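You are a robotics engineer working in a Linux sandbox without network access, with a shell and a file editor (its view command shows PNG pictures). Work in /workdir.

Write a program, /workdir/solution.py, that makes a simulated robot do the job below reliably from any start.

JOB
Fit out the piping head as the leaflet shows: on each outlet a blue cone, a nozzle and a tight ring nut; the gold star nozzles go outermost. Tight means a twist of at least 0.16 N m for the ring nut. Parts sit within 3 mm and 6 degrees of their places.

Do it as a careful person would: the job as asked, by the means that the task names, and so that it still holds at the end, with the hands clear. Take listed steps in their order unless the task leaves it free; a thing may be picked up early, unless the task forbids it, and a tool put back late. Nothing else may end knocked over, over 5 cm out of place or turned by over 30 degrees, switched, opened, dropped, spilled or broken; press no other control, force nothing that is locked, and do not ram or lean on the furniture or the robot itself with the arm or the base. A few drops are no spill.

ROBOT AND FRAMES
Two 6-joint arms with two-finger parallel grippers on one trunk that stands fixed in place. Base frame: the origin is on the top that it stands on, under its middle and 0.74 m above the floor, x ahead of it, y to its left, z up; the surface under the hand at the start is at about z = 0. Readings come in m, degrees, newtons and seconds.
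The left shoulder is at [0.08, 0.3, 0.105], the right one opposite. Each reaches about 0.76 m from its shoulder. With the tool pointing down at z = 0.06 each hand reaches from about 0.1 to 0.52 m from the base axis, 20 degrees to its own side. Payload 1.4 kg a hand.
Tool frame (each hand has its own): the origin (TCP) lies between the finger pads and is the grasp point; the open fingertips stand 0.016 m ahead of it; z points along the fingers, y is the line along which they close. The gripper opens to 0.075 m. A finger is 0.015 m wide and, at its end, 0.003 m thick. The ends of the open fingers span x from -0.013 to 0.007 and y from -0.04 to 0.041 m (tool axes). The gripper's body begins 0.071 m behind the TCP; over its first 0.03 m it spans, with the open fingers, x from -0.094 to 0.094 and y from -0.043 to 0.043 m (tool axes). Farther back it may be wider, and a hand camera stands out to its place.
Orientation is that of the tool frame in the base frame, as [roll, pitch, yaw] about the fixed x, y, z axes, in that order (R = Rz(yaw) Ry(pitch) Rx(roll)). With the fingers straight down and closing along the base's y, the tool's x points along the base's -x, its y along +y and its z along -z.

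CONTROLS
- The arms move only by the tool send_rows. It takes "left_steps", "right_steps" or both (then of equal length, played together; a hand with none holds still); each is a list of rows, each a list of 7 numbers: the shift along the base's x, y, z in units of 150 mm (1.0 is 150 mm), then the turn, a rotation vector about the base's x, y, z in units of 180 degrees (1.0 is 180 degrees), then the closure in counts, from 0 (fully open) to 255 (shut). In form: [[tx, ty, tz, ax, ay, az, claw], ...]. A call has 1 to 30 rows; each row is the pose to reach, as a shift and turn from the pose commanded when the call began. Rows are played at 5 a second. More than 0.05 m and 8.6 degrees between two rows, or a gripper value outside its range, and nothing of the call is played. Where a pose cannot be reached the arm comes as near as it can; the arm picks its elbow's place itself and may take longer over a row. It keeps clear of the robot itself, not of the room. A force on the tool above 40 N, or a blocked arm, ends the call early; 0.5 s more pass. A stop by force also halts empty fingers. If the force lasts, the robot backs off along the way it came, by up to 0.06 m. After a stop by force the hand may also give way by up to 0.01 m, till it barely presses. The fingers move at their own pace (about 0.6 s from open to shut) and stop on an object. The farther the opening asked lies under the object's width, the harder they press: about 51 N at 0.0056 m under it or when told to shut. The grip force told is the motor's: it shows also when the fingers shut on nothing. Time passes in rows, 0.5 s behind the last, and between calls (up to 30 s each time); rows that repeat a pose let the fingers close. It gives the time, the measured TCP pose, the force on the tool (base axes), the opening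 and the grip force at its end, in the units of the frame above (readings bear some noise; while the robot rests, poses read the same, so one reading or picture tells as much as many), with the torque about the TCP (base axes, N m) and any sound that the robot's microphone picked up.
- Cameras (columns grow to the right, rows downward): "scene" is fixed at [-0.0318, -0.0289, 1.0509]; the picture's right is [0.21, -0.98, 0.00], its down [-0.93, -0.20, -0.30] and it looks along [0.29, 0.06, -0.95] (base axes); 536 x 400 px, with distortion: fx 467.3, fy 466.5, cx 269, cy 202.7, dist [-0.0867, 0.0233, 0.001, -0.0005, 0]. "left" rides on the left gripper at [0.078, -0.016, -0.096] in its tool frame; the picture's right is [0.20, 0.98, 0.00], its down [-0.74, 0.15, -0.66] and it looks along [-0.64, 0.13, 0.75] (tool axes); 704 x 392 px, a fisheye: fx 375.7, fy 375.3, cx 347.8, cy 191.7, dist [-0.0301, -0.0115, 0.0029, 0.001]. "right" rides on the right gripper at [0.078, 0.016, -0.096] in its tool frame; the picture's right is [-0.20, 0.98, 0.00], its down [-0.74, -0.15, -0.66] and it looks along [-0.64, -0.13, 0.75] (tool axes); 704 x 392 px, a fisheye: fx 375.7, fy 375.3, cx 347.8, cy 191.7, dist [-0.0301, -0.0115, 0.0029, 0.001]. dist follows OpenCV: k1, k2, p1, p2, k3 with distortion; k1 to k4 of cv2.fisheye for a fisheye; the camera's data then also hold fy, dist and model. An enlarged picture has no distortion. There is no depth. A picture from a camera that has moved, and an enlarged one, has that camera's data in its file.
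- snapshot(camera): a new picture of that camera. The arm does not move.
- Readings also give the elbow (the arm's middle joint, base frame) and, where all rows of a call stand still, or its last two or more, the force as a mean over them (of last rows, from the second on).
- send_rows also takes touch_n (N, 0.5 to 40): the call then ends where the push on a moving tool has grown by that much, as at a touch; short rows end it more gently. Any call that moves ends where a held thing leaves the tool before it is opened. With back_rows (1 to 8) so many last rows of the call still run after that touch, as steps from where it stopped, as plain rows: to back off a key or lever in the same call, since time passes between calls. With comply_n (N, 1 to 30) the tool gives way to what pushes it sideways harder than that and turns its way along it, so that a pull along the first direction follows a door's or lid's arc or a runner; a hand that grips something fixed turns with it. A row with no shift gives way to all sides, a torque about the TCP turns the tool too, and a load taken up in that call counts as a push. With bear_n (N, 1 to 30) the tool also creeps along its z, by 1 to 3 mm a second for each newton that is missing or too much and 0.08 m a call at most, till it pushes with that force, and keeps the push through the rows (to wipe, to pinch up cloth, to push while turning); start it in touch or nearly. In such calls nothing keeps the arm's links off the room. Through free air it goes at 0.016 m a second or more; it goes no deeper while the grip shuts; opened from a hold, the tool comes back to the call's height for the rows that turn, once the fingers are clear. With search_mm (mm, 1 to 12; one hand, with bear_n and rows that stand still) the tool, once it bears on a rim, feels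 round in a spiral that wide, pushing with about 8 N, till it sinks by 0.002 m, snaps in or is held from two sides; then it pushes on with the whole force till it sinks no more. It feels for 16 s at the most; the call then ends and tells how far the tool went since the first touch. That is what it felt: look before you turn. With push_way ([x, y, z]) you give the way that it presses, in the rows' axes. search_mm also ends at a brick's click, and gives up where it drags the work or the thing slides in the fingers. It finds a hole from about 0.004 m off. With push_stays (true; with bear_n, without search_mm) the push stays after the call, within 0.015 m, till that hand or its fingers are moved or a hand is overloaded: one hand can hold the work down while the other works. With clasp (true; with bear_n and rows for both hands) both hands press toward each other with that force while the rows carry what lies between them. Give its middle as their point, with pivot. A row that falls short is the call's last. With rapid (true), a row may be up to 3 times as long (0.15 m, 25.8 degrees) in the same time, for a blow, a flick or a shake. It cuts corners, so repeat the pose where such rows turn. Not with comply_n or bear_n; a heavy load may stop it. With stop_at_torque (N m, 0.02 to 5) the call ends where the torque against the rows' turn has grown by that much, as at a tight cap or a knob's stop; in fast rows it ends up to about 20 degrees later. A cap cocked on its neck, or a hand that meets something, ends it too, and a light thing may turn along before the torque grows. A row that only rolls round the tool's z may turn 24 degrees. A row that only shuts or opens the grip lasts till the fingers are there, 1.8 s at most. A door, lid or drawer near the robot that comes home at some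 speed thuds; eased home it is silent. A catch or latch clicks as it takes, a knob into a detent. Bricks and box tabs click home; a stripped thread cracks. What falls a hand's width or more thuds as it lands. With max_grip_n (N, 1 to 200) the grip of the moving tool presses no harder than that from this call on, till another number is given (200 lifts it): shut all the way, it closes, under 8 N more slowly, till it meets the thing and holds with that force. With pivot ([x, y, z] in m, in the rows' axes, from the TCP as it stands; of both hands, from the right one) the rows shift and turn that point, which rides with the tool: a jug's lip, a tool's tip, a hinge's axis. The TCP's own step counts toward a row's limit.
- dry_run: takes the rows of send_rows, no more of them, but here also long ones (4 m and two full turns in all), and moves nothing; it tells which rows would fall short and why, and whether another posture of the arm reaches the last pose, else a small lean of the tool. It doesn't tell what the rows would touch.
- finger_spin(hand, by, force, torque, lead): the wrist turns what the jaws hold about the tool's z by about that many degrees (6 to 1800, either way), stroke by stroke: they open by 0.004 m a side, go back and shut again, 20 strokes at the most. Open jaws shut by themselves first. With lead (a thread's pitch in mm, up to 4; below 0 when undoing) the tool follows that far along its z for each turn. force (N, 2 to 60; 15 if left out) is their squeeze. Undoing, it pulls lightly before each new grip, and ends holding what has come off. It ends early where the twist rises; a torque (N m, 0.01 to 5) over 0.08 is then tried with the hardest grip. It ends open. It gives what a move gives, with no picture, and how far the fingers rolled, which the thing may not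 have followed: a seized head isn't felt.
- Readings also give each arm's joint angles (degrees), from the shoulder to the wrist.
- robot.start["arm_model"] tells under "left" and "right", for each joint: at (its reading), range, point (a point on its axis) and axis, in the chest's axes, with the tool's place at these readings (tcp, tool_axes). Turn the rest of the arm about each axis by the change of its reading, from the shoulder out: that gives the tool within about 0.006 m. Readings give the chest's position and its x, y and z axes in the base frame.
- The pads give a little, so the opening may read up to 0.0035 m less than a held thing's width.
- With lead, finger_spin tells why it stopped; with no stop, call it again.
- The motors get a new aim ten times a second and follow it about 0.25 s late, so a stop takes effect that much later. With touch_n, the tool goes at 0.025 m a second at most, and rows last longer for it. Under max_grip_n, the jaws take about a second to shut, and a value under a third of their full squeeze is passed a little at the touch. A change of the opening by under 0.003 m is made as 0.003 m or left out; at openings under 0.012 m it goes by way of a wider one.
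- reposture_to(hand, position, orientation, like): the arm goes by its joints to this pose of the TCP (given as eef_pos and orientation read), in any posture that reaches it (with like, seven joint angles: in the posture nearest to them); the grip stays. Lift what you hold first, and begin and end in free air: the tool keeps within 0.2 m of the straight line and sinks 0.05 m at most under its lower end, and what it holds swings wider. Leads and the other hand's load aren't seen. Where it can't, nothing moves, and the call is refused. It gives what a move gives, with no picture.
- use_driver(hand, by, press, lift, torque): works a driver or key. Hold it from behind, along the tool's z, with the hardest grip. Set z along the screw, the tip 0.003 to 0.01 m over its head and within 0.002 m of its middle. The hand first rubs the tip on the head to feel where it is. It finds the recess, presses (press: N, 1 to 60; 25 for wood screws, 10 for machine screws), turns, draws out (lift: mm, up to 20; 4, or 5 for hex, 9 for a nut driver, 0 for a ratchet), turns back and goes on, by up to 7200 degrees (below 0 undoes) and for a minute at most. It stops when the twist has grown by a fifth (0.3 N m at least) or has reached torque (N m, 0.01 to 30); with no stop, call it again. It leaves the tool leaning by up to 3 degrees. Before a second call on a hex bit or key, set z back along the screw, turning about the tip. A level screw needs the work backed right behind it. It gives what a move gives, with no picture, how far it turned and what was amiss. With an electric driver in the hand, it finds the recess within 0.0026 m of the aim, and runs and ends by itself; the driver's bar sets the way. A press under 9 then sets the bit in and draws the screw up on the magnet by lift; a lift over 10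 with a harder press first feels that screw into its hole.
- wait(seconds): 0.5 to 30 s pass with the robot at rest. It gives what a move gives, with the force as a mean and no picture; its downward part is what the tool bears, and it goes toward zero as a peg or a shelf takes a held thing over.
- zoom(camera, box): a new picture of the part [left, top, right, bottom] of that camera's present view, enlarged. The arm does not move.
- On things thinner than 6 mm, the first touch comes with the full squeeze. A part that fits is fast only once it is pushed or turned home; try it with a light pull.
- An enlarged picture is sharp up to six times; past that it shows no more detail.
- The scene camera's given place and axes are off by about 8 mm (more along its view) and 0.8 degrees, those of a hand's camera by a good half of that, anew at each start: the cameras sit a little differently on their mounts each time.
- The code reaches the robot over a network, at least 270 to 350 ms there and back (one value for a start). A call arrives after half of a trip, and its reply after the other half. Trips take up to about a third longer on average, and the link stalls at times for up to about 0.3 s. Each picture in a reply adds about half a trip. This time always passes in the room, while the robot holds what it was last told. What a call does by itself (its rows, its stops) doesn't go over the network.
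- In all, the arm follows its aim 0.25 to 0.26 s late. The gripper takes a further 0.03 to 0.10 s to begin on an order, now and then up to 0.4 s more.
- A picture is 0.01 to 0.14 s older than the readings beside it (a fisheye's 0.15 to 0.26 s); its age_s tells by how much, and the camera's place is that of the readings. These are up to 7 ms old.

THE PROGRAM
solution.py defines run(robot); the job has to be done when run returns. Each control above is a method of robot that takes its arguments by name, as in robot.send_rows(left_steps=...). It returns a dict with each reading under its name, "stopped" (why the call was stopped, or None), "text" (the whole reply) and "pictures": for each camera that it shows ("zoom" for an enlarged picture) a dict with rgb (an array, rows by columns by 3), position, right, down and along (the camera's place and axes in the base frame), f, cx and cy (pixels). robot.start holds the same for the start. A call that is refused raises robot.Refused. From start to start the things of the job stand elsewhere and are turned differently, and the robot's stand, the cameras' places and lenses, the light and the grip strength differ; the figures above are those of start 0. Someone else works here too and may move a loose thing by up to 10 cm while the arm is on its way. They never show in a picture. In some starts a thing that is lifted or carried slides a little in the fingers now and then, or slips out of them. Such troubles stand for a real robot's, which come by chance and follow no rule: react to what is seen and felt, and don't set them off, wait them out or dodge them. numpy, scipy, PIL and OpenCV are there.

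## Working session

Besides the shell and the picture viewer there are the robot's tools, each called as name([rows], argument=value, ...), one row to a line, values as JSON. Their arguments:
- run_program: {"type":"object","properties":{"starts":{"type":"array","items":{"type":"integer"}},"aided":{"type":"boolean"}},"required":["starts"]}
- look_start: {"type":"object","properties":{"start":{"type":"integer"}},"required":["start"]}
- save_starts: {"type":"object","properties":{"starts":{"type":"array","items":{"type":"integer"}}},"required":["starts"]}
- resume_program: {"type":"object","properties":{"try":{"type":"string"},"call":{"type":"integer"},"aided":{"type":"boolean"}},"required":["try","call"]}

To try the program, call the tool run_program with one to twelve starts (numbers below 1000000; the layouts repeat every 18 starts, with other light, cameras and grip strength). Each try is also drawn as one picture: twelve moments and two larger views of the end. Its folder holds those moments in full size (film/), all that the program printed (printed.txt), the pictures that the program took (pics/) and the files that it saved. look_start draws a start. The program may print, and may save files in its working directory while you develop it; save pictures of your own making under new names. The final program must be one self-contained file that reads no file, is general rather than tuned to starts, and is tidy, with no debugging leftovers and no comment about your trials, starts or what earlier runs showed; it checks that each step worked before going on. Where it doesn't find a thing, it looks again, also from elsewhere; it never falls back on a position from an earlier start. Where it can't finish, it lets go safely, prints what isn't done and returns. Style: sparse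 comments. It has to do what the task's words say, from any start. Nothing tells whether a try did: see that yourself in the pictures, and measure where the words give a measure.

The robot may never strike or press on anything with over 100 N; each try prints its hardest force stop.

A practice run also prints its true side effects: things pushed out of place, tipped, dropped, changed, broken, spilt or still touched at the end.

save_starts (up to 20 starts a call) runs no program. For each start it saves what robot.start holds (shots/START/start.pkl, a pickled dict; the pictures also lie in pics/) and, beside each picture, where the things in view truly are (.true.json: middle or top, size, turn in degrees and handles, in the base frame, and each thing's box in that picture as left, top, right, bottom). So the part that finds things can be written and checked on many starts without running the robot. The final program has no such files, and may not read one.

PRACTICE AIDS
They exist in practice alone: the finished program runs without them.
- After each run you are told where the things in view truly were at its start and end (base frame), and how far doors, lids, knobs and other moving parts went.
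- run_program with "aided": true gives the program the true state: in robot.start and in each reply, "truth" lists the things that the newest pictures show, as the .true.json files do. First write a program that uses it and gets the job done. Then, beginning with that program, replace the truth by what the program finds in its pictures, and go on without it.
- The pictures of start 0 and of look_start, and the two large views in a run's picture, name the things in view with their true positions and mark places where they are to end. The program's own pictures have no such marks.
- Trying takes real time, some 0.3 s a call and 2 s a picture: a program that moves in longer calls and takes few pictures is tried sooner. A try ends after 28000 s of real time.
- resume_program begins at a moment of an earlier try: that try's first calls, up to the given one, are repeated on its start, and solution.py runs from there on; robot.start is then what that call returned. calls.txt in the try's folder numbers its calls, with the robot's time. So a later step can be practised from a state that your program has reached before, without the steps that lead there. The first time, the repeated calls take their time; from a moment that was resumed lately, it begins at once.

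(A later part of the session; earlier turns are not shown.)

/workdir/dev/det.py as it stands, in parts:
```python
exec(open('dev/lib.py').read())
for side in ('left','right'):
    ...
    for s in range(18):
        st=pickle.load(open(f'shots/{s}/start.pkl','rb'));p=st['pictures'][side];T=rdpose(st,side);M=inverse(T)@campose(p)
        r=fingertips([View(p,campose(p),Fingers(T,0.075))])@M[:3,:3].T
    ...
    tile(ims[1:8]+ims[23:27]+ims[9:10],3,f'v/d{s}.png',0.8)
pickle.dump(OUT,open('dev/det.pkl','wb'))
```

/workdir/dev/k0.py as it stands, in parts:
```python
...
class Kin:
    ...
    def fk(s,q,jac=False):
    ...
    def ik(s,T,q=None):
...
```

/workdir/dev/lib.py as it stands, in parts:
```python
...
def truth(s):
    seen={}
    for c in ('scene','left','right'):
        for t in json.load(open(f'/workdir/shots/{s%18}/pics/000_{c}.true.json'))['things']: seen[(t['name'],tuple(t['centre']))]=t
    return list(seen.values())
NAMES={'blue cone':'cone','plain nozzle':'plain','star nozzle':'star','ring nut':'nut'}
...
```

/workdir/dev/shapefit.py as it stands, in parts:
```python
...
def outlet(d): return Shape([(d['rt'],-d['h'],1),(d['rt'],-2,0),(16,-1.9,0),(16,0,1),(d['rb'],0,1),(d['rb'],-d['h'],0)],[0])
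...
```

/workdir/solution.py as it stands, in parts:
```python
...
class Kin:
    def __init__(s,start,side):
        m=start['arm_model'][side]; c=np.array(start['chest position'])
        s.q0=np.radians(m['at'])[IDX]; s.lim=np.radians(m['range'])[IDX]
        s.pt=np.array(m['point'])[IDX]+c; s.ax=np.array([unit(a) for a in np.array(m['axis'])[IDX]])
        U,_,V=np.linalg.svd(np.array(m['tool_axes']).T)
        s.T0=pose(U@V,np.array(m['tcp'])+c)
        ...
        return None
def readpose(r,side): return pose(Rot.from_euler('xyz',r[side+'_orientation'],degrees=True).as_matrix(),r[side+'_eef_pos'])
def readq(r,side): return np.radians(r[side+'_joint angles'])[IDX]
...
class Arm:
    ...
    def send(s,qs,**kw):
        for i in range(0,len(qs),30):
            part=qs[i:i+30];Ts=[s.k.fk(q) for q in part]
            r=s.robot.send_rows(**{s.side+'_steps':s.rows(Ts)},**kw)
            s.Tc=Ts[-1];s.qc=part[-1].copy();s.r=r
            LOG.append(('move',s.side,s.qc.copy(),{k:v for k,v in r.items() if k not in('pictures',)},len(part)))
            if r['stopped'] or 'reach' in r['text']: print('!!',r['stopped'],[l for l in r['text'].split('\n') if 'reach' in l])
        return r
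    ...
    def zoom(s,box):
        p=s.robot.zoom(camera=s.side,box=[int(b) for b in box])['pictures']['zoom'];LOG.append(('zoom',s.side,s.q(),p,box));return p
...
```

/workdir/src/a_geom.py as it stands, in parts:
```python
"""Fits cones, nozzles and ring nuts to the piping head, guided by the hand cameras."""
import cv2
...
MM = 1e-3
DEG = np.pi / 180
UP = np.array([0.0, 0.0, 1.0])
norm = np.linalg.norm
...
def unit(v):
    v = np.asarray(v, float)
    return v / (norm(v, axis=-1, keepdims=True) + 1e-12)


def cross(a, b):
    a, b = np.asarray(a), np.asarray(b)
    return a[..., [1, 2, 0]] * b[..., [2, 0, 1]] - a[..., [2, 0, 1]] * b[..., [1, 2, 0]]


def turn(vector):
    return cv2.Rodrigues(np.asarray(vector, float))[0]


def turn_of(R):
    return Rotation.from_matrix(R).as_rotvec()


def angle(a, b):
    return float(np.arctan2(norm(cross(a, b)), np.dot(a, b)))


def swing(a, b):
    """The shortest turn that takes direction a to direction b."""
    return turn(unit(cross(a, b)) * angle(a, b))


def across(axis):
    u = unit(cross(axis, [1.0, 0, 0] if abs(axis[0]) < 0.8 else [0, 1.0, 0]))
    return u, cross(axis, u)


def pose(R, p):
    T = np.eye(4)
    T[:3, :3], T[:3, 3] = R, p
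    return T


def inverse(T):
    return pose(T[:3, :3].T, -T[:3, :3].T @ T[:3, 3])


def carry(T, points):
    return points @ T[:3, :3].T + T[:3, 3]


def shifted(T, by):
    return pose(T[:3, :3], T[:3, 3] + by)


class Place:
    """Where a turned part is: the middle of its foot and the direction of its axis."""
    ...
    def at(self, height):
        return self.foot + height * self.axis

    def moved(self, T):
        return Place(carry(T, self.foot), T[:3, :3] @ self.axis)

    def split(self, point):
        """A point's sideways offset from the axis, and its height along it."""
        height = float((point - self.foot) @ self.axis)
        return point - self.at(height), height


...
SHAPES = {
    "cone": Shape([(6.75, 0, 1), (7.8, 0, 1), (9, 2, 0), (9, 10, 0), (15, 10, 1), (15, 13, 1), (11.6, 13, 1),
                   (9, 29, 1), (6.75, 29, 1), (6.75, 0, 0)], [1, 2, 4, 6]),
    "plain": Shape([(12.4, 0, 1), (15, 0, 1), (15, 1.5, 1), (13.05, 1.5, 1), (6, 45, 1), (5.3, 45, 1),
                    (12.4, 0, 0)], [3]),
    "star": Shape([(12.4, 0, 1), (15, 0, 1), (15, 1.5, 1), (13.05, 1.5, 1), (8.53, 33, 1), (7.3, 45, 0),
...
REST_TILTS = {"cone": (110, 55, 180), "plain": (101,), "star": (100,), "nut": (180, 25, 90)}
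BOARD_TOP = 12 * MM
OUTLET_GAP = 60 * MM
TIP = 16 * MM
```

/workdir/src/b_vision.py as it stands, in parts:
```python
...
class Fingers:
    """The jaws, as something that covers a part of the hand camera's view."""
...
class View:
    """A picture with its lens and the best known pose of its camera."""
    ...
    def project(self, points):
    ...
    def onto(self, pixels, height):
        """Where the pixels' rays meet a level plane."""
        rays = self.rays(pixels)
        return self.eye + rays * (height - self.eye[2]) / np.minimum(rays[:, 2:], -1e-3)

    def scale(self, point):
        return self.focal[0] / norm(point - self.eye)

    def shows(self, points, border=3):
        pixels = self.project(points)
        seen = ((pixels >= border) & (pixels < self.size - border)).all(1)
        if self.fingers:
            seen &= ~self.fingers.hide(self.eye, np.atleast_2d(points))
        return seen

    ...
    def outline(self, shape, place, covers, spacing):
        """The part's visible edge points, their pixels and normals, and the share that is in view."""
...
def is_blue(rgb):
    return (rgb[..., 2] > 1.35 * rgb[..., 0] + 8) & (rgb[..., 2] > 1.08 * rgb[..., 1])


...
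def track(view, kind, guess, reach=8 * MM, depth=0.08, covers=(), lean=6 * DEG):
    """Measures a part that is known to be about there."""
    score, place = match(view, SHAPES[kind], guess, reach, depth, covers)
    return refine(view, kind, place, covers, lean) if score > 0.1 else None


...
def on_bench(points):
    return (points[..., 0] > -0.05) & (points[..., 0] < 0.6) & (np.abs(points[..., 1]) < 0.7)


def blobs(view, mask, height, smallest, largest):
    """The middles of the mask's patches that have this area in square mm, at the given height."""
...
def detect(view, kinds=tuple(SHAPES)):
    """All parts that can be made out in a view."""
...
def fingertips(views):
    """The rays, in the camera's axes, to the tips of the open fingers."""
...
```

View /workdir/v/d15.png

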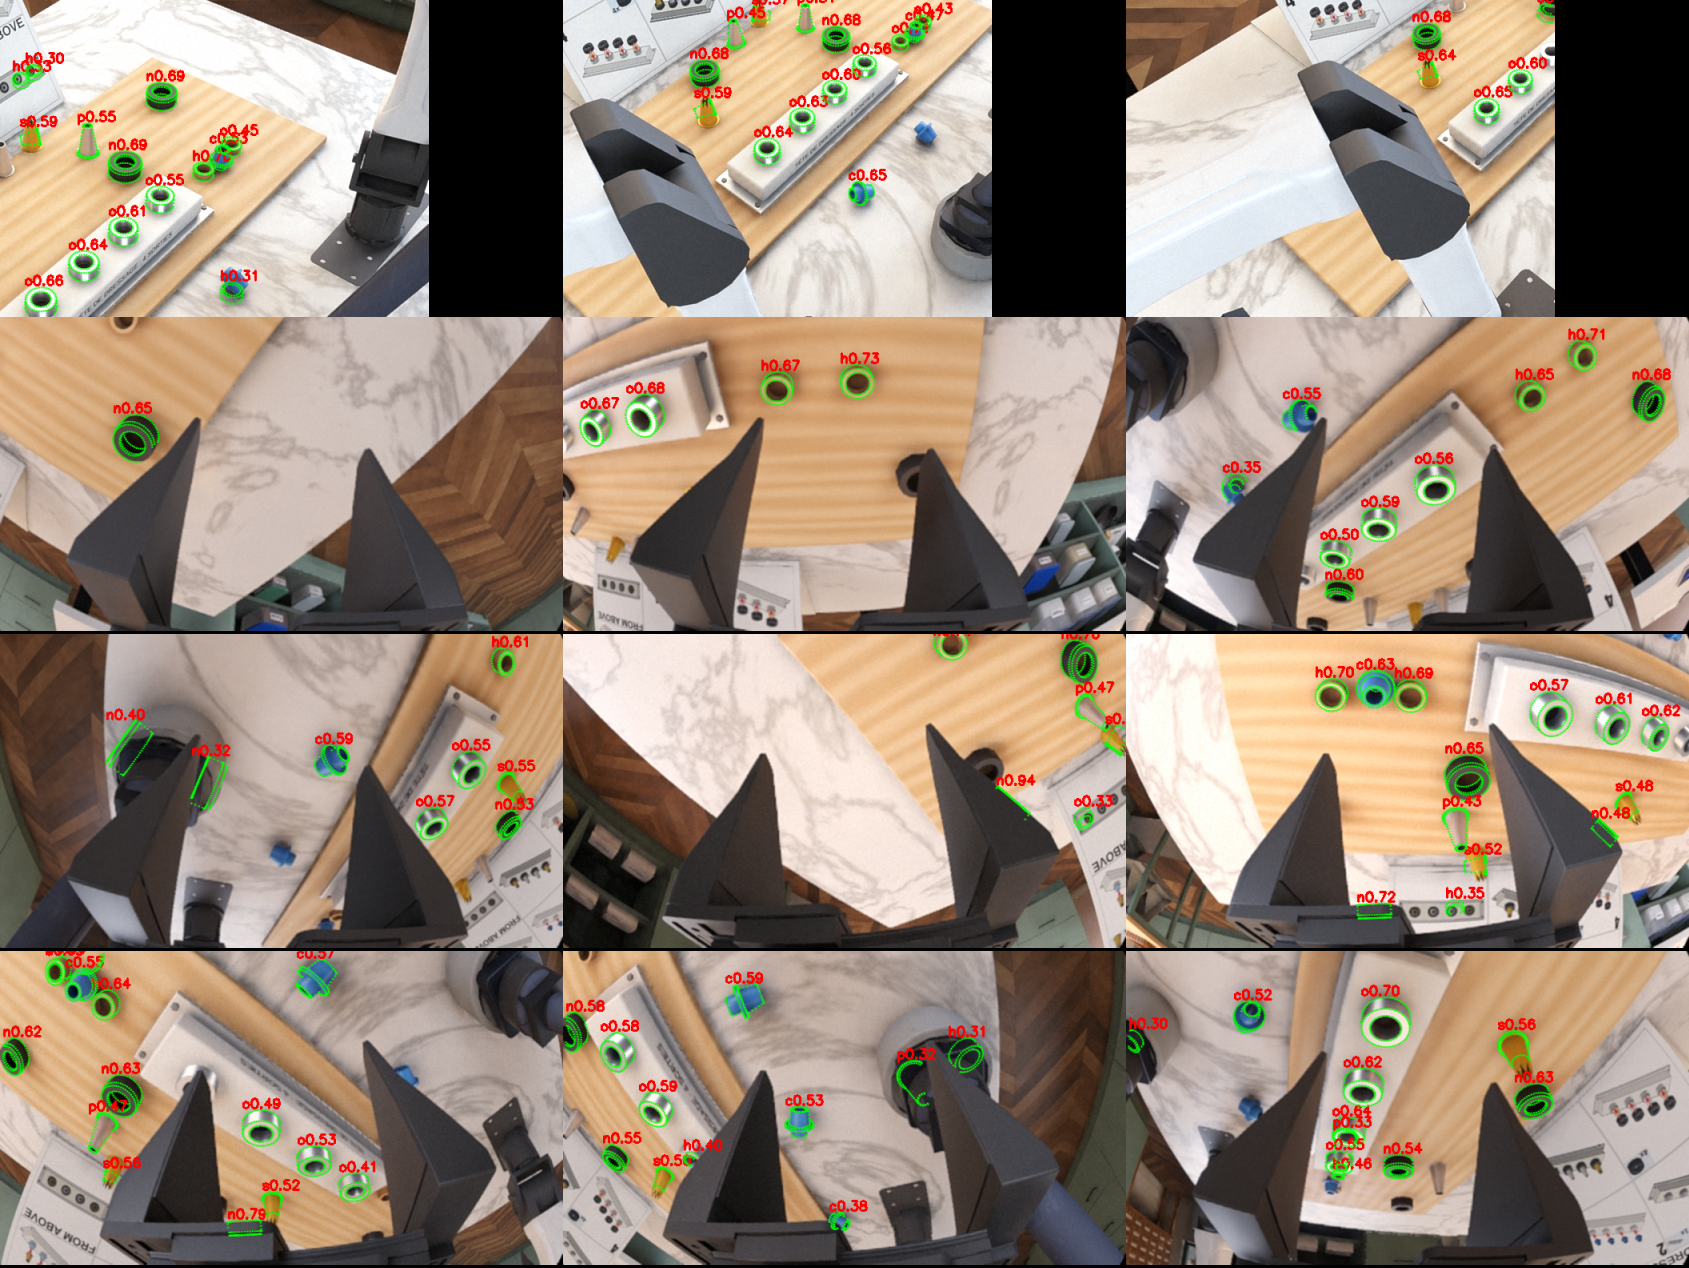

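```bash
cd /workdir; cat > dev/cal.py <<'E'
exec(open('dev/lib.py').read())
sys.path.insert(0,'dev');from k0 import Kin
from scipy.optimize import least_squares
OUT=pickle.load(open('dev/det.pkl','rb'))
def grav(k,q):
    R=np.eye(3);p=np.zeros(3);A=[];P=[];C=[]
    com=[k.pt[1],(k.pt[1]+k.pt[2])/2,(k.pt[2]+k.pt[3])/2,k.pt[3]+[0,0,-.06],k.pt[5]+[0,0,.03],k.pt[5]+[-.01,0,-.04]]
    for i in range(6):
        A.append(R@k.ax[i]);P.append(R@k.pt[i]+p);Ri=turn(k.ax[i]*(q[i]-k.q0[i]));p=p+R@(k.pt[i]-Ri@k.pt[i]);R=R@Ri;C.append(R@com[i]+p)
    m=[.1,1.4,1.0,.45,.4,.7]
    return np.array([sum(A[i]@cross(C[j]-P[i],np.array([0,0,-9.81*m[j]])) for j in range(i,6)) for i in range(6)])
for s in (4,5,6,15):
    st=pickle.load(open(f'shots/{s}/start.pkl','rb'));views,tips,M=OUT[s];TR=truth(s)
    LM=[(NAMES[t['name']],np.array(t['centre']),t['tilt']<1) for t in TR if t['name'] in NAMES]
    LM=[(k,c-[0,0,0.0004*(k!='nut')],u) for k,c,u in LM]
    h=[t for t in TR if t['name']=='piping head'][0];d=np.array([np.cos(h['yaw']*DEG),np.sin(h['yaw']*DEG),0])
    LM+=[('outlet',np.array(h['centre'])+[0,0,0.0175]+d*i*0.066,h['tilt']<1) for i in (-1.5,-.5,.5,1.5)]
    for side in ('left','right'):
        k=Kin(st,side);obs=[]
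        for src,T,F in views:
            if src[0]!=side: continue
            o=[]
            for kind,foot,ax,qual,share,px in F:
                if qual<0.5 or share<0.9 or px<16: continue
                m=foot+ax*SHAPES[kind].middle;D=[norm(carry(T,m)-c) if kk==kind else 9 for kk,c,_ in LM];j=np.argmin(D)
                if D[j]<0.032: o.append((j,m,ax,px))
            if o: obs.append((k.ik(T@inverse(M[side]),src[1]),o,grav(k,src[1]),src[2]))
        obs=[o for o in obs if o[0] is not None]
        def res(x,sig,full=False):
            X=np.array([c for _,c,_ in LM])+x[36:].reshape(-1,3)*MM;Mx=M[side].copy();Mx[:3,3]+=x[6:9]*MM;Mx[:3,:3]=turn(x[9:12]*DEG)@Mx[:3,:3]
            out=[];E=[]
            for q,o,g,qc in obs:
                T=pose(turn(x[33:36]*DEG),x[30:33]*MM)@k.fk(q+DEG*(x[:6]+x[12:18]*g+x[18:24]*np.tanh(g/0.1)+x[24:30]*(q-k.q0)))@Mx;Ti=inverse(T)
                for j,m,ax,px in o:
                    e=(carry(Ti,X[j])-m)/MM;u=unit(m);a,b=across(u);t=(T[:3,:3]@ax)[:2]/DEG*LM[j][2]
                    E.append([e@a,e@b,e@u,*t]);out.append([e@a/.4,e@b/.4,e@u/(norm(m)*300/px),*(t/(40/px))])
            if full: return np.array(E)
            tp=carry(inverse(Mx),FINGERTIPS);tr=(unit(tp)-tips[side])*140/1.5
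            return np.r_[np.ravel(out),tr.ravel(),x[:36]/sig,x[36:]/np.repeat([6 if kk=='outlet' else .35 for kk,_,_ in LM],3)]
        print('start',s,side,len(obs),sum(len(o[1]) for o in obs))
        x=np.zeros(36+3*len(LM))
        for name,on in (('offs',''),('+grav','g'),('+grav+lash','gl'),('+gain','gk'),('all','glkb')):
            sig=np.r_[[2]*6,[4]*3,[.4]*3,[.5 if 'g' in on else 1e-3]*6,[.5 if 'l' in on else 1e-3]*6,[1 if 'k' in on else 1e-3]*6,np.array([3,3,3,.5,.5,.5])*(1 if 'b' in on else 1e-3)]
            for it in range(4 if name=='offs' else 1):
                r=res(x,sig);J=np.array([(res(x+1e-3*e,sig)-r)/1e-3 for e in np.eye(len(x))]).T;dx=0*x
                for _ in range(8):
                    w=1/np.sqrt(1+((r+J@dx)/2)**2);w[-len(x):]=1;dx=-np.linalg.solve(J.T@(J*w[:,None]),J.T@(w*r))
                x=x+dx
            E=res(x,sig,True);print('  %-10s'%name,1.48*np.median(np.abs(E),0),np.median(E[:,2]).round(1),end=' ')
            print(x[:12].round(1) if name=='offs' else x[12:18] if name=='+grav' else x[18:24] if name=='+grav+lash' else x[24:30] if name=='+gain' else x[30:36])
        X=np.array([c for _,c,_ in LM])+x[36:].reshape(-1,3)*MM;print('   gaps',norm(np.diff(X[-4:],axis=0),axis=1)/MM,X[-4:,2]/MM)
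E
time python3 dev/cal.py
```

```text
start 4 left 19 76
  offs       [0.7  0.74 3.53 0.71 0.87] -0.0 [-0.2 -0.   1.1 -0.9 -0.4 -0.5 -1.5 -5.6 -2.9 -0.8  0.1  0.1]
  +grav      [0.5  0.6  4.05 0.65 0.91] 0.1 [ 0.   -0.01  0.62 -0.05 -0.47  0.03]
  +grav+lash [0.48 0.61 4.1  0.65 0.91] 0.0 [ 0.    0.02 -0.18 -0.13  0.06  0.04]
  +gain      [0.47 0.54 3.43 0.8  0.9 ] -0.2 [-0.19 -0.89 -0.08 -0.84 -0.15 -0.28]
  all        [0.36 0.48 3.79 0.49 0.73] -0.6 [ 1.58 -0.15 -0.98  0.03 -0.87 -0.22]
   gaps [70.21 70.05 70.37] [54.49 53.92 53.74 53.52]
start 4 right 17 36
  offs       [0.79 0.67 4.4  1.59 0.99] -1.6 [-0.7  2.1 -1.9  2.5 -0.7  0.3  2.3 -3.1  0.6 -0.5 -1.4  0. ]
  +grav      [0.85 0.68 4.86 1.45 0.95] -1.5 [ 0.    0.05  0.39 -0.17 -0.47 -0.11]
  +grav+lash [0.85 0.77 4.94 1.38 0.97] -1.5 [ 0.    0.07 -0.22 -0.08 -0.21 -0.96]
  +gain      [0.69 0.56 5.65 1.45 1.06] -2.2 [-0.37 -0.36 -0.59  0.55  0.65  0.61]
  all        [0.37 0.43 5.22 0.6  0.6 ] -2.4 [ 3.5  -1.87 -2.35 -0.11 -0.54  0.41]
   gaps [67.8  68.2  69.85] [55.65 55.18 53.17 53.52]
start 5 left 18 37
  offs       [0.65 0.41 4.21 0.85 1.17] -1.8 [-0.5 -0.2  1.4 -1.8 -2.2 -1.7  0.6  4.8 -5.7 -0.7 -0.3 -0.1]
  +grav      [0.63 0.5  3.92 0.81 1.14] -2.4 [0.   0.08 0.02 0.45 0.78 0.09]
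  +grav+lash [0.51 0.53 3.68 0.8  1.14] -2.5 [ 0.   -0.05  0.05 -0.07  0.13  0.27]
  +gain      [0.61 0.64 3.75 0.67 1.17] -2.0 [ 0.15  0.05 -0.51 -0.16 -0.37 -0.1 ]
  all        [0.31 0.48 3.29 0.31 0.45] -1.6 [-1.8   0.88 -2.06  0.29 -1.38  0.3 ]
   gaps [66.   69.92 67.84] [53.5  53.5  55.   54.08]
start 5 right 19 73
  offs       [0.63 0.66 3.87 1.02 0.68] 1.2 [  0.3   0.7   0.2  -0.2   1.2  -1.7  -0.1   3.2 -10.    0.6   0.2  -0.2]
  +grav      [0.59 0.6  4.04 1.14 0.76] 1.4 [ 0.   -0.02 -0.14  0.72  0.14  0.19]
  +grav+lash [0.64 0.57 4.15 1.21 0.77] 1.6 [ 0.    0.06  0.01  0.08 -0.    0.59]
  +gain      [0.57 0.6  3.07 1.34 0.8 ] 0.7 [-0.51 -0.09 -0.23 -1.54 -0.58 -0.09]
  all        [0.39 0.53 2.81 0.63 0.87] -0.2 [ 2.85  1.33 -2.04 -0.1  -1.03  0.44]
   gaps [69.47 69.14 69.5 ] [55.42 55.61 55.77 56.05]
start 6 left 15 48
  offs       [1.41 0.94 8.72 1.39 0.21] -5.9 [-0.1 -0.2  0.6 -2.6 -2.5  1.4  6.1 -2.5 -6.2 -1.2 -0.5 -0.1]
  +grav      [0.76 0.97 7.19 1.29 0.33] -4.9 [0.   0.2  0.03 0.52 0.17 0.1 ]
  +grav+lash [0.88 1.01 6.48 1.16 0.45] -4.4 [ 0.   -0.14  0.03  0.12 -0.34  0.42]
  +gain      [1.35 0.6  4.56 1.15 0.89] -2.2 [ 1.9   0.72  0.8   0.3  -1.21 -0.19]
  all        [1.   0.43 3.19 1.04 0.15] -0.9 [-7.97 -0.94 -1.69  0.34  0.03  1.12]
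   gaps [70.66 71.15 70.03] [58.02 56.33 54.86 53.06]
start 6 right 19 48
  offs       [0.61 1.   2.75 1.12 0.51] 0.9 [-1.5  2.1 -0.9  1.4 -1.1  3.3  1.   1.6  1.5 -0.6 -0.4  0. ]
  +grav      [0.49 0.73 2.41 0.83 0.39] 0.4 [ 0.   -0.02  0.4  -0.21 -0.12  0.06]
  +grav+lash [0.57 0.77 2.39 0.84 0.41] 0.5 [ 0.    0.11 -0.17  0.08  0.09  0.18]
  +gain      [0.82 0.5  2.19 0.79 0.31] -0.5 [-0.39 -0.71 -0.58 -0.29 -0.32 -0.17]
  all        [0.46 0.36 2.82 0.48 0.39] -0.8 [ 4.74 -6.42 -3.33 -0.19 -0.32  0.45]
   gaps [70.51 69.74 67.89] [58.7  54.44 54.1  53.29]
start 15 left 14 44
  offs       [0.82 0.52 2.86 0.75 0.74] -1.7 [ 0.8 -0.3  1.8 -2.7  1.  -0.1 -2.3 -2.1 -2.5  0.  -0.2  0.1]
  +grav      [0.7  0.51 2.83 0.76 0.73] -1.9 [ 0.    0.16 -0.2   0.81 -0.22  0.09]
  +grav+lash [0.56 0.51 3.2  0.74 0.66] -2.2 [ 0.   -0.09  0.19  0.16  0.03  0.58]
  +gain      [0.45 0.53 2.66 0.63 0.62] -0.7 [ 0.56  0.54 -0.18 -1.38 -1.04 -0.06]
  all        [0.41 0.35 2.81 0.35 0.53] -0.9 [-3.15 -1.53 -1.67  0.06 -1.29  0.4 ]
   gaps [70.01 72.41 67.21] [53.65 53.57 51.96 54.26]
start 15 right 16 44
  offs       [2.16 1.49 8.94 0.84 0.62] -6.0 [-0.1 -2.5  4.  -5.  -2.2 -0.3 -5.9 -1.3 -8.2  0.6 -0.1 -0. ]
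  +grav      [0.92 1.46 8.03 0.59 0.63] -5.4 [ 0.    0.48 -0.35  1.28  2.19  0.06]
  +grav+lash [0.88 1.56 8.54 0.73 0.76] -5.8 [ 0.   -0.4   0.33  0.02  0.68  0.06]
  +gain      [0.87 0.61 4.04 0.62 0.82] -2.7 [ 1.83  2.02 -0.5   0.19 -1.35 -0.35]
  all        [0.48 0.31 3.73 0.54 0.84] -2.1 [-8.98  0.55 -4.55 -0.36 -0.69 -1.25]
   gaps [64.37 70.08 69.91] [53.5  53.45 54.   53.95]
real	0m21.093s
user	0m27.838s
sys	0m0.040s
```

```bash
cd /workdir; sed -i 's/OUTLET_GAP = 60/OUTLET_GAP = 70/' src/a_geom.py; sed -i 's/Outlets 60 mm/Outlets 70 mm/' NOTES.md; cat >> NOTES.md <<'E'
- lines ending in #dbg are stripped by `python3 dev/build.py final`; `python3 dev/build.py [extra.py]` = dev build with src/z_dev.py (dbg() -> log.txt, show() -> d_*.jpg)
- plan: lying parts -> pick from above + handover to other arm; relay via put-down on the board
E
cat > src/c_arm.py <<'E'

# ---------------------------------------------------------------- arms

class Setback(Exception):
    """A step went wrong in a way that calls for a new look and another try."""


class Slipped(Setback):
    """The held part has left the fingers."""


def about(axis, angles):
    R = np.zeros(np.shape(angles) + (3, 3))
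    i, j = (axis + 1) % 3, (axis + 2) % 3
    R[..., axis, axis] = 1
    R[..., i, i] = R[..., j, j] = np.cos(angles)
    R[..., j, i], R[..., i, j] = np.sin(angles), -np.sin(angles)
    return R


def camera_pose(picture):
    U, _, V = np.linalg.svd(np.array([picture["right"], picture["down"], picture["along"]]).T)
    return pose(U @ V, picture["position"])


def hand_spheres(opening, camera_side):
    """The gripper as spheres (x, y, z, radius) in the tool frame."""
    spheres = [(x, y, -92, 21) for x in (-10, -46, -84) for y in (-28, 0, 28)]
    spheres += [(-44, 0, -125, 33), (-44, 0, -166, 42), (-85, 0, -115, 20), (86, 16 * camera_side, -106, 20),
                (55, 11 * camera_side, -118, 9), (25, 6 * camera_side, -122, 9)]
    for z, back, radius in ((14.5, -4.5, 1.7), (7, -12, 2.4), (-2, -20, 3.1), (-14, -31, 4.5), (-28, -43, 6.5),
                            (-44, -57, 9), (-63, -76, 12.5), (-80, -86, 14.5)):
        spheres += [(x, s * (opening / MM / 2 + radius), z, radius)
                    for x in np.linspace(6.5 - radius, back, 4) for s in (1, -1)]
    return np.array(spheres) * MM


class Arm:
    """One arm. Its joints are: azimuth, shoulder, elbow, wrist pitch, wrist sway and roll."""

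    WIDEST = 75 * MM
    # Expected errors of: joint zeros, joint gains, wrist sag, stand, camera place and camera axes.
    SPREAD = np.r_[np.array([1, 1.5, 2, 3, 2.5, 2.5] + [0.6] * 6 + [0.8]) * DEG, [2 * MM] * 3, [5 * MM] * 3,
                   [0.6 * DEG] * 3]

    def __init__(self, robot, side):
        self.robot, self.side, self.state = robot, side, robot.start
        model = robot.start["arm_model"][side]
        moving = [i for i, (low, high) in enumerate(model["range"]) if high > low]
        chest = np.array(robot.start["chest position"])
        points, axes = np.array(model["point"])[moving] + chest, np.array(model["axis"])[moving]
        tool = pose(np.array(model["tool_axes"]).T, model["tcp"] + chest)
        wrist = points[4] + axes[4] * ((points[5] - points[4]) @ axes[4])
        self.base = np.r_[points[0, :2], points[1, 2]]
        self.outward = np.sign(self.base[1])
        self.links = norm(np.diff([self.base, *points[1:4], wrist], axis=0), axis=1)
        self.wrist = carry(inverse(tool), wrist)
        self.home = self.solve(tool)
        heading = about(2, self.home[0])
        own_axes = [UP, *[heading[:, 1]] * 3, (heading @ about(1, self.home[1:4].sum()))[:, 0], tool[:3, 2]]
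        travel = (np.array(model["range"]) - np.array(model["at"])[:, None])[moving] * DEG
        self.limits = np.sort(self.home[:, None] + np.sign((axes * own_axes).sum(1))[:, None] * travel, axis=1).T
        self.mount = inverse(self.reading()) @ camera_pose(robot.start["pictures"][side])
        self.bias = np.zeros(len(self.SPREAD))
        self.friction = np.array([0.5, 1.15, 1.2, 1.5, 1.15, 0.95]) * DEG
        self.aim = self.q
        self.claw = 0
        self.load = None
        self.held = None

    def chain(self, q):
        """The tool's pose and the places of the joints, by the nominal model."""
        heading = about(2, q[..., 0])
        pitches = np.cumsum(q[..., 1:4], axis=-1)
        joints = [self.base + self.links[0] * heading[..., 0]]
        for i in range(3):
            R = heading @ about(1, pitches[..., i])
            joints.append(joints[-1] + self.links[i + 1] * R[..., 2])
        R = R @ about(0, q[..., 4]) @ about(2, q[..., 5])
        T = np.zeros(R.shape[:-2] + (4, 4))
        T[..., :3, :3], T[..., :3, 3], T[..., 3, 3] = R, joints[-1] - R @ self.wrist, 1
        return T, np.stack(joints, axis=-2)

    def solve(self, T):
        wrist = T[..., :3, 3] + T[..., :3, :3] @ self.wrist - self.base
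        azimuth = np.arctan2(wrist[..., 1], wrist[..., 0])
        R = about(2, -azimuth) @ T[..., :3, :3]
        pitch = (np.arctan2(R[..., 0, 2], R[..., 2, 2]) + 1) % (2 * np.pi) - 1
        offset, upper, fore, last = self.links
        out = np.hypot(wrist[..., 0], wrist[..., 1]) - offset - last * np.sin(pitch)
        up = wrist[..., 2] - last * np.cos(pitch)
        with np.errstate(invalid="ignore"):
            elbow = np.arccos((out ** 2 + up ** 2 - upper ** 2 - fore ** 2) / (2 * upper * fore))
        shoulder = np.arctan2(out, up) - np.arctan2(fore * np.sin(elbow), upper + fore * np.cos(elbow))
        return np.stack([azimuth, shoulder, elbow, pitch - shoulder - elbow, -np.arcsin(np.clip(R[..., 1, 2], -1, 1)),
                         np.arctan2(R[..., 1, 0], R[..., 1, 1])], axis=-1)

    def joint_errors(self, q, bias):
        errors = bias[:6] + bias[6:12] * (q - self.home * [0, 1, 1, 1, 0, 0])
        errors[..., 3] += bias[12] * np.sin(q[..., 1:4].sum(-1))
        return errors

    def tool(self, q=None, bias=None):
        """The tool's true pose at these joint readings, as far as it is known."""
        q, bias = self.q if q is None else q, self.bias if bias is None else bias
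        return pose(np.eye(3), bias[13:16]) @ self.chain(q + self.joint_errors(q, bias))[0]

    def camera_mount(self, bias):
        return pose(turn(bias[19:22]) @ self.mount[:3, :3], self.mount[:3, 3] + bias[16:19])

    def camera(self, q, bias=None):
        bias = self.bias if bias is None else bias
        return self.tool(q, bias) @ self.camera_mount(bias)

    def joints_for(self, T):
        """The joint readings at which the tool truly has this pose; NaN where it is out of reach."""
        true = self.solve(pose(np.eye(3), -self.bias[13:16]) @ T)
        q = true
        for _ in range(3):
            q = true - self.joint_errors(q, self.bias)
        return q

    def slack(self, q):
        """The angle left to the nearest joint limit or to a stretched elbow."""
        room = np.minimum(q - self.limits[0], self.limits[1] - q).min(-1)
        return np.nan_to_num(np.minimum(room, (q[..., 2] - 8 * DEG) / 2), nan=-1.0)

    def spheres(self, opening):
        return hand_spheres(opening, np.sign(self.mount[1, 3]))

    def reading(self):
        R = Rotation.from_euler("xyz", self.state[self.side + "_orientation"], degrees=True).as_matrix()
        return pose(R, self.state[self.side + "_eef_pos"])

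    @property
    def q(self):
        return self.solve(self.reading())

    @property
    def opening(self):
        return self.state[self.side + "_grip_width"]

    def rows(self, path):
        start = self.chain(self.aim)[0]
        return [[*map(float, (T[:3, 3] - start[:3, 3]) / 0.15),
                 *map(float, turn_of(T[:3, :3] @ start[:3, :3].T) / np.pi), self.claw]
                for T in self.chain(np.array(path))[0]]

    def line(self, start, end, pace=1.0):
        """A straight joint path, cut into rows."""
        T = self.chain(np.linspace(start, end, 9))[0]
        shift = norm(np.diff(T[:, :3, 3], axis=0), axis=1).max() / 0.04
        twist = norm(turn_of(T[1:, :3, :3] @ T[:-1, :3, :3].transpose(0, 2, 1)), axis=1).max() / (7.5 * DEG)
        return list(np.linspace(start, end, int(8 * max(shift, twist) / pace) + 2)[1:])

    def allowed(self, path):
        """Whether the robot itself would go through these postures."""
        reply = self.robot.dry_run(**{self.side + "_steps": self.rows(path)})
        if "short" in reply["text"]: dbg("dry", reply["text"])  #dbg
        return "would fall short" not in reply["text"]

    def play(self, path, **options):
        path = np.clip(path, self.limits[0] + 0.3 * DEG, self.limits[1] - 0.3 * DEG)
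        for first in range(0, len(path), 30):
            rows = path[first:first + 30]
            self.state = self.robot.send_rows(**{self.side + "_steps": self.rows(rows)}, **options)
            self.aim = rows[-1]
            trace(self)  #dbg
            slipped = self.load is not None and (self.opening < 6 * MM or "left the" in str(self.state["stopped"]))
            if self.state["stopped"] or np.abs(self.aim - self.q)[:5].max() > 8 * DEG:
                self.aim = self.q
                if not slipped:
                    raise Setback(f"the {self.side} arm was held up: {self.state['stopped']}")
            if slipped:
                raise Slipped(f"the {self.load.kind} slipped from the {self.side} hand")

    def wiggle(self, strength=1.4, waves=6, drift=0):
        """A fading wiggle of the aim, which frees the joints from their friction."""
        sizes = np.repeat(np.linspace(strength, 0.75, waves) * (-1) ** np.arange(waves), 2)
        centres = np.linspace(self.aim, self.aim + drift, len(sizes))
        self.play([*(centres + sizes[:, None] * self.friction * [1, 1, -1, 1, 1, 1]), centres[-1]], rapid=True)

    def follow(self, postures, pace=1.0, settle=True):
        path = [self.aim]
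        for q in postures:
            path += self.line(path[-1], q, pace)
        self.play(path[1:])
        if settle:
            self.wiggle()
            self.aim = self.aim + 0.6 * (self.q - self.aim)

    def nudge(self, goal, **options):
        """One move toward a posture, with the aim set ahead by each joint's friction."""
        q = self.q
        way = np.sign(goal - q)
        lead = np.clip(way * (self.aim - q), 0.75 * self.friction, 1.7 * self.friction)
        aim = np.where(np.abs(goal - q) > 0.08 * DEG, goal + way * lead, q + 0.7 * (self.aim - q))
        steps = self.line(q, goal, 0.2)
        self.play([step + aim - goal for step in steps], rapid=True, **options)

    def servo(self, T, within=0.7 * MM, tries=6, point=(0, 0, TIP)):
        """Brings the tool to a nearby pose; gives the distance that is left at the given tool point."""
        goal = self.joints_for(T)
        if self.slack(goal) < 0:
            raise Setback(f"the {self.side} arm cannot reach there")
        point = np.array(point, float)
        for _ in range(tries):
            self.nudge(goal)
            miss = norm(carry(self.tool(), point) - carry(T, point))
            if miss < within and np.abs(goal - self.q).max() < 1.2 * DEG:
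                break
        dbg("  servo", _ + 1, (carry(self.tool(), point) - carry(T, point)) / MM, (self.q - goal) / DEG)  #dbg
        return miss

    def glide(self, T, step=15 * MM, within=0.7 * MM, tries=6, point=(0, 0, TIP)):
        """Goes to a pose along a straight line, with corrections on the way."""
        way = T[:3, 3] - self.tool()[:3, 3]
        count = int(norm(way) / step) + 1
        for left in range(count - 1, 0, -1):
            self.servo(shifted(T, -way * left / count), max(within, 2 * MM), min(tries, 2), point)
        return self.servo(T, within, tries, point)

    def open(self, width=WIDEST):
        self.load = self.held = None
        self.claw = int(round(255 * (1 - min(width / self.WIDEST, 1))))
        self.play([self.aim])

    def shut(self, force):
        self.claw = 255
        self.play([self.aim] * 8, max_grip_n=force)

    def view(self, picture=None, q=None):
        """What a picture of this hand shows; with no picture, what one would show from a posture."""
        if picture is None:
            picture = self.robot.start["pictures"][self.side]
        else:
            q = self.solve(camera_pose(picture) @ inverse(self.mount))
        return View(picture, self.camera(q), Fingers(self.tool(q), self.opening), (self, q))

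    def snapshot(self):
        return self.view(self.robot.snapshot(camera=self.side)["pictures"][self.side])

    def close_up(self, points, margin):
        wide = self.view(q=self.q)
        return self.view(enlarge(self.robot, self.side, wide, np.atleast_2d(points), margin))


def enlarge(robot, camera, wide, points, margin):
    pixels = wide.project(points)
    half = np.ptp(pixels, axis=0).max() / 2 + margin * wide.scale(points.mean(0))
    half = min(max(half, 45), wide.size.min() / 2 - 1)
    centre = np.clip((pixels.min(0) + pixels.max(0)) / 2, half, wide.size - half)
    return robot.zoom(camera=camera, box=[int(v) for v in (*(centre - half), *(centre + half))])["pictures"]["zoom"]

E
cat > src/d_world.py <<'E'

# ---------------------------------------------------------------- what is where

# Each thing's bulk as cylinders: radius, bottom and top in mm.
BULK = {"cone": ((9, 0, 10), (15, 10, 13), (11.5, 13, 29)), "nut": ((22, 0, 18),),
        "plain": ((15, 0, 2), (12.5, 2, 18), (10, 18, 32), (8, 32, 45)),
        "star": ((15, 0, 2), (12.5, 2, 18), (10.5, 18, 32), (8.5, 32, 45)),
        "outlet": ((17, -13, 0),), "holder": ((13.5, 0, 11),)}
BOARD_SIZE = np.array([0.30, 0.78])
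WANTED = {"cone": 4, "star": 2, "plain": 2, "nut": 4, "outlet": 4}


def outside(excess):
    """The distance to a box, from how far a point lies beyond each pair of its faces."""
    return norm(np.maximum(excess, 0), axis=-1) + np.minimum(excess.max(-1), 0)


def from_segment(points, a, b):
    t = np.clip(((points - a) * (b - a)).sum(-1) / ((b - a) ** 2).sum(-1), 0, 1)
    return norm(points - a - t[..., None] * (b - a), axis=-1)


def from_part(points, kind, place):
    height = (points - place.foot) @ place.axis
    out = norm(points - place.foot - height[..., None] * place.axis, axis=-1)
    return np.min([outside(np.stack([out - r * MM, np.maximum(low * MM - height, height - high * MM)], axis=-1))
                   for r, low, high in BULK[kind]], axis=0)


class Sighting:
    """A fit, kept in the camera's frame so that it can be placed anew as the arm's model improves."""

    def __init__(self, fit):
        self.arm, self.q = fit.view.source
        self.kind, self.local, self.quality, self.pixels = fit.kind, fit.local, fit.quality, fit.pixels
        self.middle = fit.local.at(SHAPES[fit.kind].middle)
        distance, doubt = norm(self.middle), 1 / fit.share ** 2
        sideways = 0.6 * MM + doubt * 0.3 * distance / fit.view.focal[0]
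        depth = 0.6 * MM + doubt * distance * (0.002 + 8 / fit.pixels ** 2)
        sight = unit(self.middle)
        self.whiten = np.array([*across(sight), sight]) / np.array([[sideways], [sideways], [depth]])
        self.tilt = (0.4 + doubt * 900 / fit.pixels ** 2) * DEG

    @property
    def place(self):
        return self.local.moved(self.arm.camera(self.q))


class Thing:
    def __init__(self, kind, place, sightings=()):
        self.kind, self.place, self.sightings = kind, place, list(sightings)
        self.stack = []
        self.tight = False
        self.setbacks = 0

    @property
    def middle(self):
        return self.place.at(SHAPES[self.kind].middle)

    @property
    def evidence(self):
        return sum(s.quality - 0.35 for s in self.sightings)


class World:
    """The things on the bench. Each sighting of them also serves to find the errors of the arms."""

    def __init__(self, arms):
        self.arms = arms
        self.things, self.outlets, self.records = [], [], []
        self.tips = {}
        self.board = self.head = None

    def loose(self, *kinds):
        return [t for t in self.things if t.kind in kinds]

    def calibrate(self):
        records = self.records + [t for t in self.things + self.outlets if t.sightings]
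        seen = [s for t in records for s in t.sightings]
        if not seen:
            return
        owner = np.repeat(np.arange(len(records)), [len(t.sightings) for t in records])
        q, middles, axes, whiten, tilts = (np.array(column) for column in zip(
            *[(s.q, s.middle, s.local.axis, s.whiten, s.tilt) for s in seen]))
        by_arm = [np.array([s.arm is arm for s in seen]) for arm in self.arms]
        standing = np.array([t.kind not in ("cone", "outlet") and t.place.axis[2] > 0.97
                             and abs(t.place.foot[2] - BOARD_TOP) < (0.05 if self.board is None else 0.005)
                             for t in records])
        heights = np.array([BOARD_TOP + SHAPES[t.kind].middle for t in records])
        trust = [np.ones(len(seen)), np.ones(len(seen)), standing * 1.0]

        def total(values):
            sums = np.zeros((len(records),) + values.shape[1:])
            np.add.at(sums, owner, values)
            return sums

        def misfit(x):
            biases = x.reshape(2, -1) * Arm.SPREAD
            T = np.zeros((len(seen), 4, 4))
            for arm, bias, its in zip(self.arms, biases, by_arm):
                T[its] = arm.camera(q[its], bias)
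            R = T[:, :3, :3]
            points = np.einsum("nij,nj->ni", R, middles) + T[:, :3, 3]
            directions = np.einsum("nij,nj->ni", R, axes)
            W = whiten @ R.transpose(0, 2, 1)
            weight = trust[0][:, None, None] * W.transpose(0, 2, 1) @ W
            level = trust[2] / (0.7 * MM) ** 2
            centres = np.linalg.solve(total(weight) + level[:, None, None] * np.outer(UP, UP),
                                      total(weight @ points[..., None]) + np.outer(level * heights, UP)[..., None])
            centres = centres[..., 0]
            mean_axes = unit(total(directions * (trust[1] / tilts ** 2)[:, None]))
            expected = np.where(standing[:, None], UP, mean_axes)
            groups = [np.einsum("nij,nj->ni", W, points - centres[owner]),
                      (directions - expected[owner]) / tilts[:, None],
                      (standing * (centres[:, 2] - heights))[:, None] / (0.7 * MM)]
            tips = [(unit(carry(inverse(arm.camera_mount(bias)), FINGERTIPS)) - self.tips[arm]).ravel() / 0.001
                    for arm, bias in zip(self.arms, biases) if arm in self.tips]
            flat = np.concatenate([x, *tips, *((g * np.sqrt(w)[:, None]).ravel() for g, w in zip(groups, trust))])
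            return flat, groups, centres, expected

        x = np.concatenate([arm.bias / Arm.SPREAD for arm in self.arms])
        for width in (8, 4, 2.5, 2.5):
            for _ in range(3):
                trust = [1 / (1 + (g ** 2).sum(1) / width ** 2) for g in misfit(x)[1]]
                trust[2] *= standing
            r = misfit(x)[0]
            J = np.array([(misfit(x + 1e-3 * e)[0] - r) / 1e-3 for e in np.eye(len(x))]).T
            x = x - np.linalg.solve(J.T @ J, J.T @ r)
        for arm, bias in zip(self.arms, x.reshape(2, -1) * Arm.SPREAD):
            arm.bias = bias
        for thing, centre, axis in zip(records, *misfit(x)[2:]):
            thing.place = Place(centre - SHAPES[thing.kind].middle * axis, axis)
        if self.outlets:
            feet = np.array([o.place.foot for o in self.outlets])
            along = unit(feet[-1] - feet[0])
            side = unit(cross(sum(o.place.axis * sum(s.tilt ** -2 for s in o.sightings) for o in self.outlets), along))
            self.head = pose(np.array([along, side, cross(along, side)]).T, feet.mean(0))

    def assign(self, sighting, things, within):
        """The thing that a sighting shows, if any. Its depth counts less than its direction."""
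        to_camera = inverse(sighting.arm.camera(sighting.q))
        sight = unit(sighting.middle)

        def gap(thing):
            offset = carry(to_camera, thing.middle) - sighting.middle
            return norm(offset - 0.6 * (offset @ sight) * sight)

        return min((t for t in things if t.kind == sighting.kind and gap(t) < within), key=gap, default=None)

    def regroup(self, sightings, within):
        self.things = []
        for s in sorted(sightings, key=lambda s: -s.pixels * s.quality):
            thing = self.assign(s, [t for t in self.things if all(o.q is not s.q for o in t.sightings)], within)
            if thing:
                thing.sightings.append(s)
            else:
                self.things.append(Thing(s.kind, s.place, [s]))
        self.calibrate()

    def displace(self, thing, place):
        """Notes that a thing is no longer where it was seen."""
        if thing.sightings:
            self.records.append(Thing(thing.kind, thing.place, thing.sightings))
        thing.place, thing.sightings = place, []

    def observe(self, thing, fit):
        """Takes in a close look; gives the thing's place as seen from the hand's present posture."""
        if norm(fit.middle - thing.middle) > 9 * MM or angle(fit.place.axis, thing.place.axis) > 9 * DEG:
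            dbg("  moved", thing.kind, (fit.middle - thing.middle) / MM)  #dbg
            self.displace(thing, fit.place)
        sighting = Sighting(fit)
        thing.sightings.append(sighting)
        self.calibrate()
        return sighting.place

    def find_head(self):
        """Picks the four evenly spaced outlets from among those seen."""
        found, best = self.loose("outlet"), 0
        for a in found:
            for b in found:
                if a.middle[1] > b.middle[1] and abs(norm(a.middle - b.middle) - 3 * OUTLET_GAP) < 15 * MM:
                    spots = np.linspace(a.middle, b.middle, 4)
                    row = [min(found, key=lambda t: norm(t.middle - spot)) for spot in spots]
                    evidence = sum(t.evidence for t in row)
                    if max(norm(t.middle - spot) for t, spot in zip(row, spots)) < 12 * MM and evidence > best:
                        best, chosen = evidence, row
        return chosen if best else None

    def find_board(self, views):
        """Lays the board's rectangle over the ground that has the colour of wood."""
        cell = 4 * MM
        grid = np.stack([*np.meshgrid(np.arange(0, 0.6, cell), np.arange(-0.64, 0.64, cell), indexing="ij")], axis=-1)
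        points = np.c_[grid.reshape(-1, 2), np.full(grid[..., 0].size, BOARD_TOP / 2)]
        votes, counts = np.zeros(len(points)), np.zeros(len(points))
        for arm in self.arms:
            cells, warmth = [], []
            for view in (v for v in views if v.source[0] is arm):
                now = arm.view(q=view.source[1])
                seen = np.flatnonzero(now.shows(points) & (unit(points - now.eye)[:, 2] < -0.5))
                u, v = np.round(now.project(points[seen])).astype(int).T
                rgb = view.rgb[v, u] + 1.0
                cells.append(seen[rgb[:, 0] > 90])
                warmth.append(np.clip(255 * (1 - rgb[:, 2] / rgb[:, 0]), 0, 255)[rgb[:, 0] > 90].astype(np.uint8))
            cells, warmth = np.concatenate(cells), np.concatenate(warmth)
            limit = cv2.threshold(warmth[None], 0, 1, cv2.THRESH_OTSU)[0]
            np.add.at(votes, cells, np.where(warmth > limit, 1, -1))
            np.add.at(counts, cells, 1)
        wood = (votes / (counts + 0.5)).reshape(grid.shape[:2]).astype(np.float32)
        best = -np.inf
        for yaw in np.arange(-12, 12.1, 0.5) * DEG:
            R = about(2, yaw)
            offsets = (np.mgrid[-60:61, -110:111].transpose(1, 2, 0) * cell) @ R[:2, :2]
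            plank = np.clip(0.5 - (np.abs(offsets) - BOARD_SIZE / 2).max(-1) / cell, 0, 1).astype(np.float32)
            score = cv2.filter2D(wood, -1, plank, borderType=cv2.BORDER_CONSTANT)
            if score.max() > best:
                best, self.board = score.max(), pose(R, np.r_[points[score.argmax(), :2], 0])

    def stacked(self, outlet):
        """The parts on an outlet, each at its seat."""
        return [(part.kind, Place(outlet.place.at(SEAT[part.kind]), outlet.place.axis)) for part in outlet.stack]

    def from_things(self, points, ignore=()):
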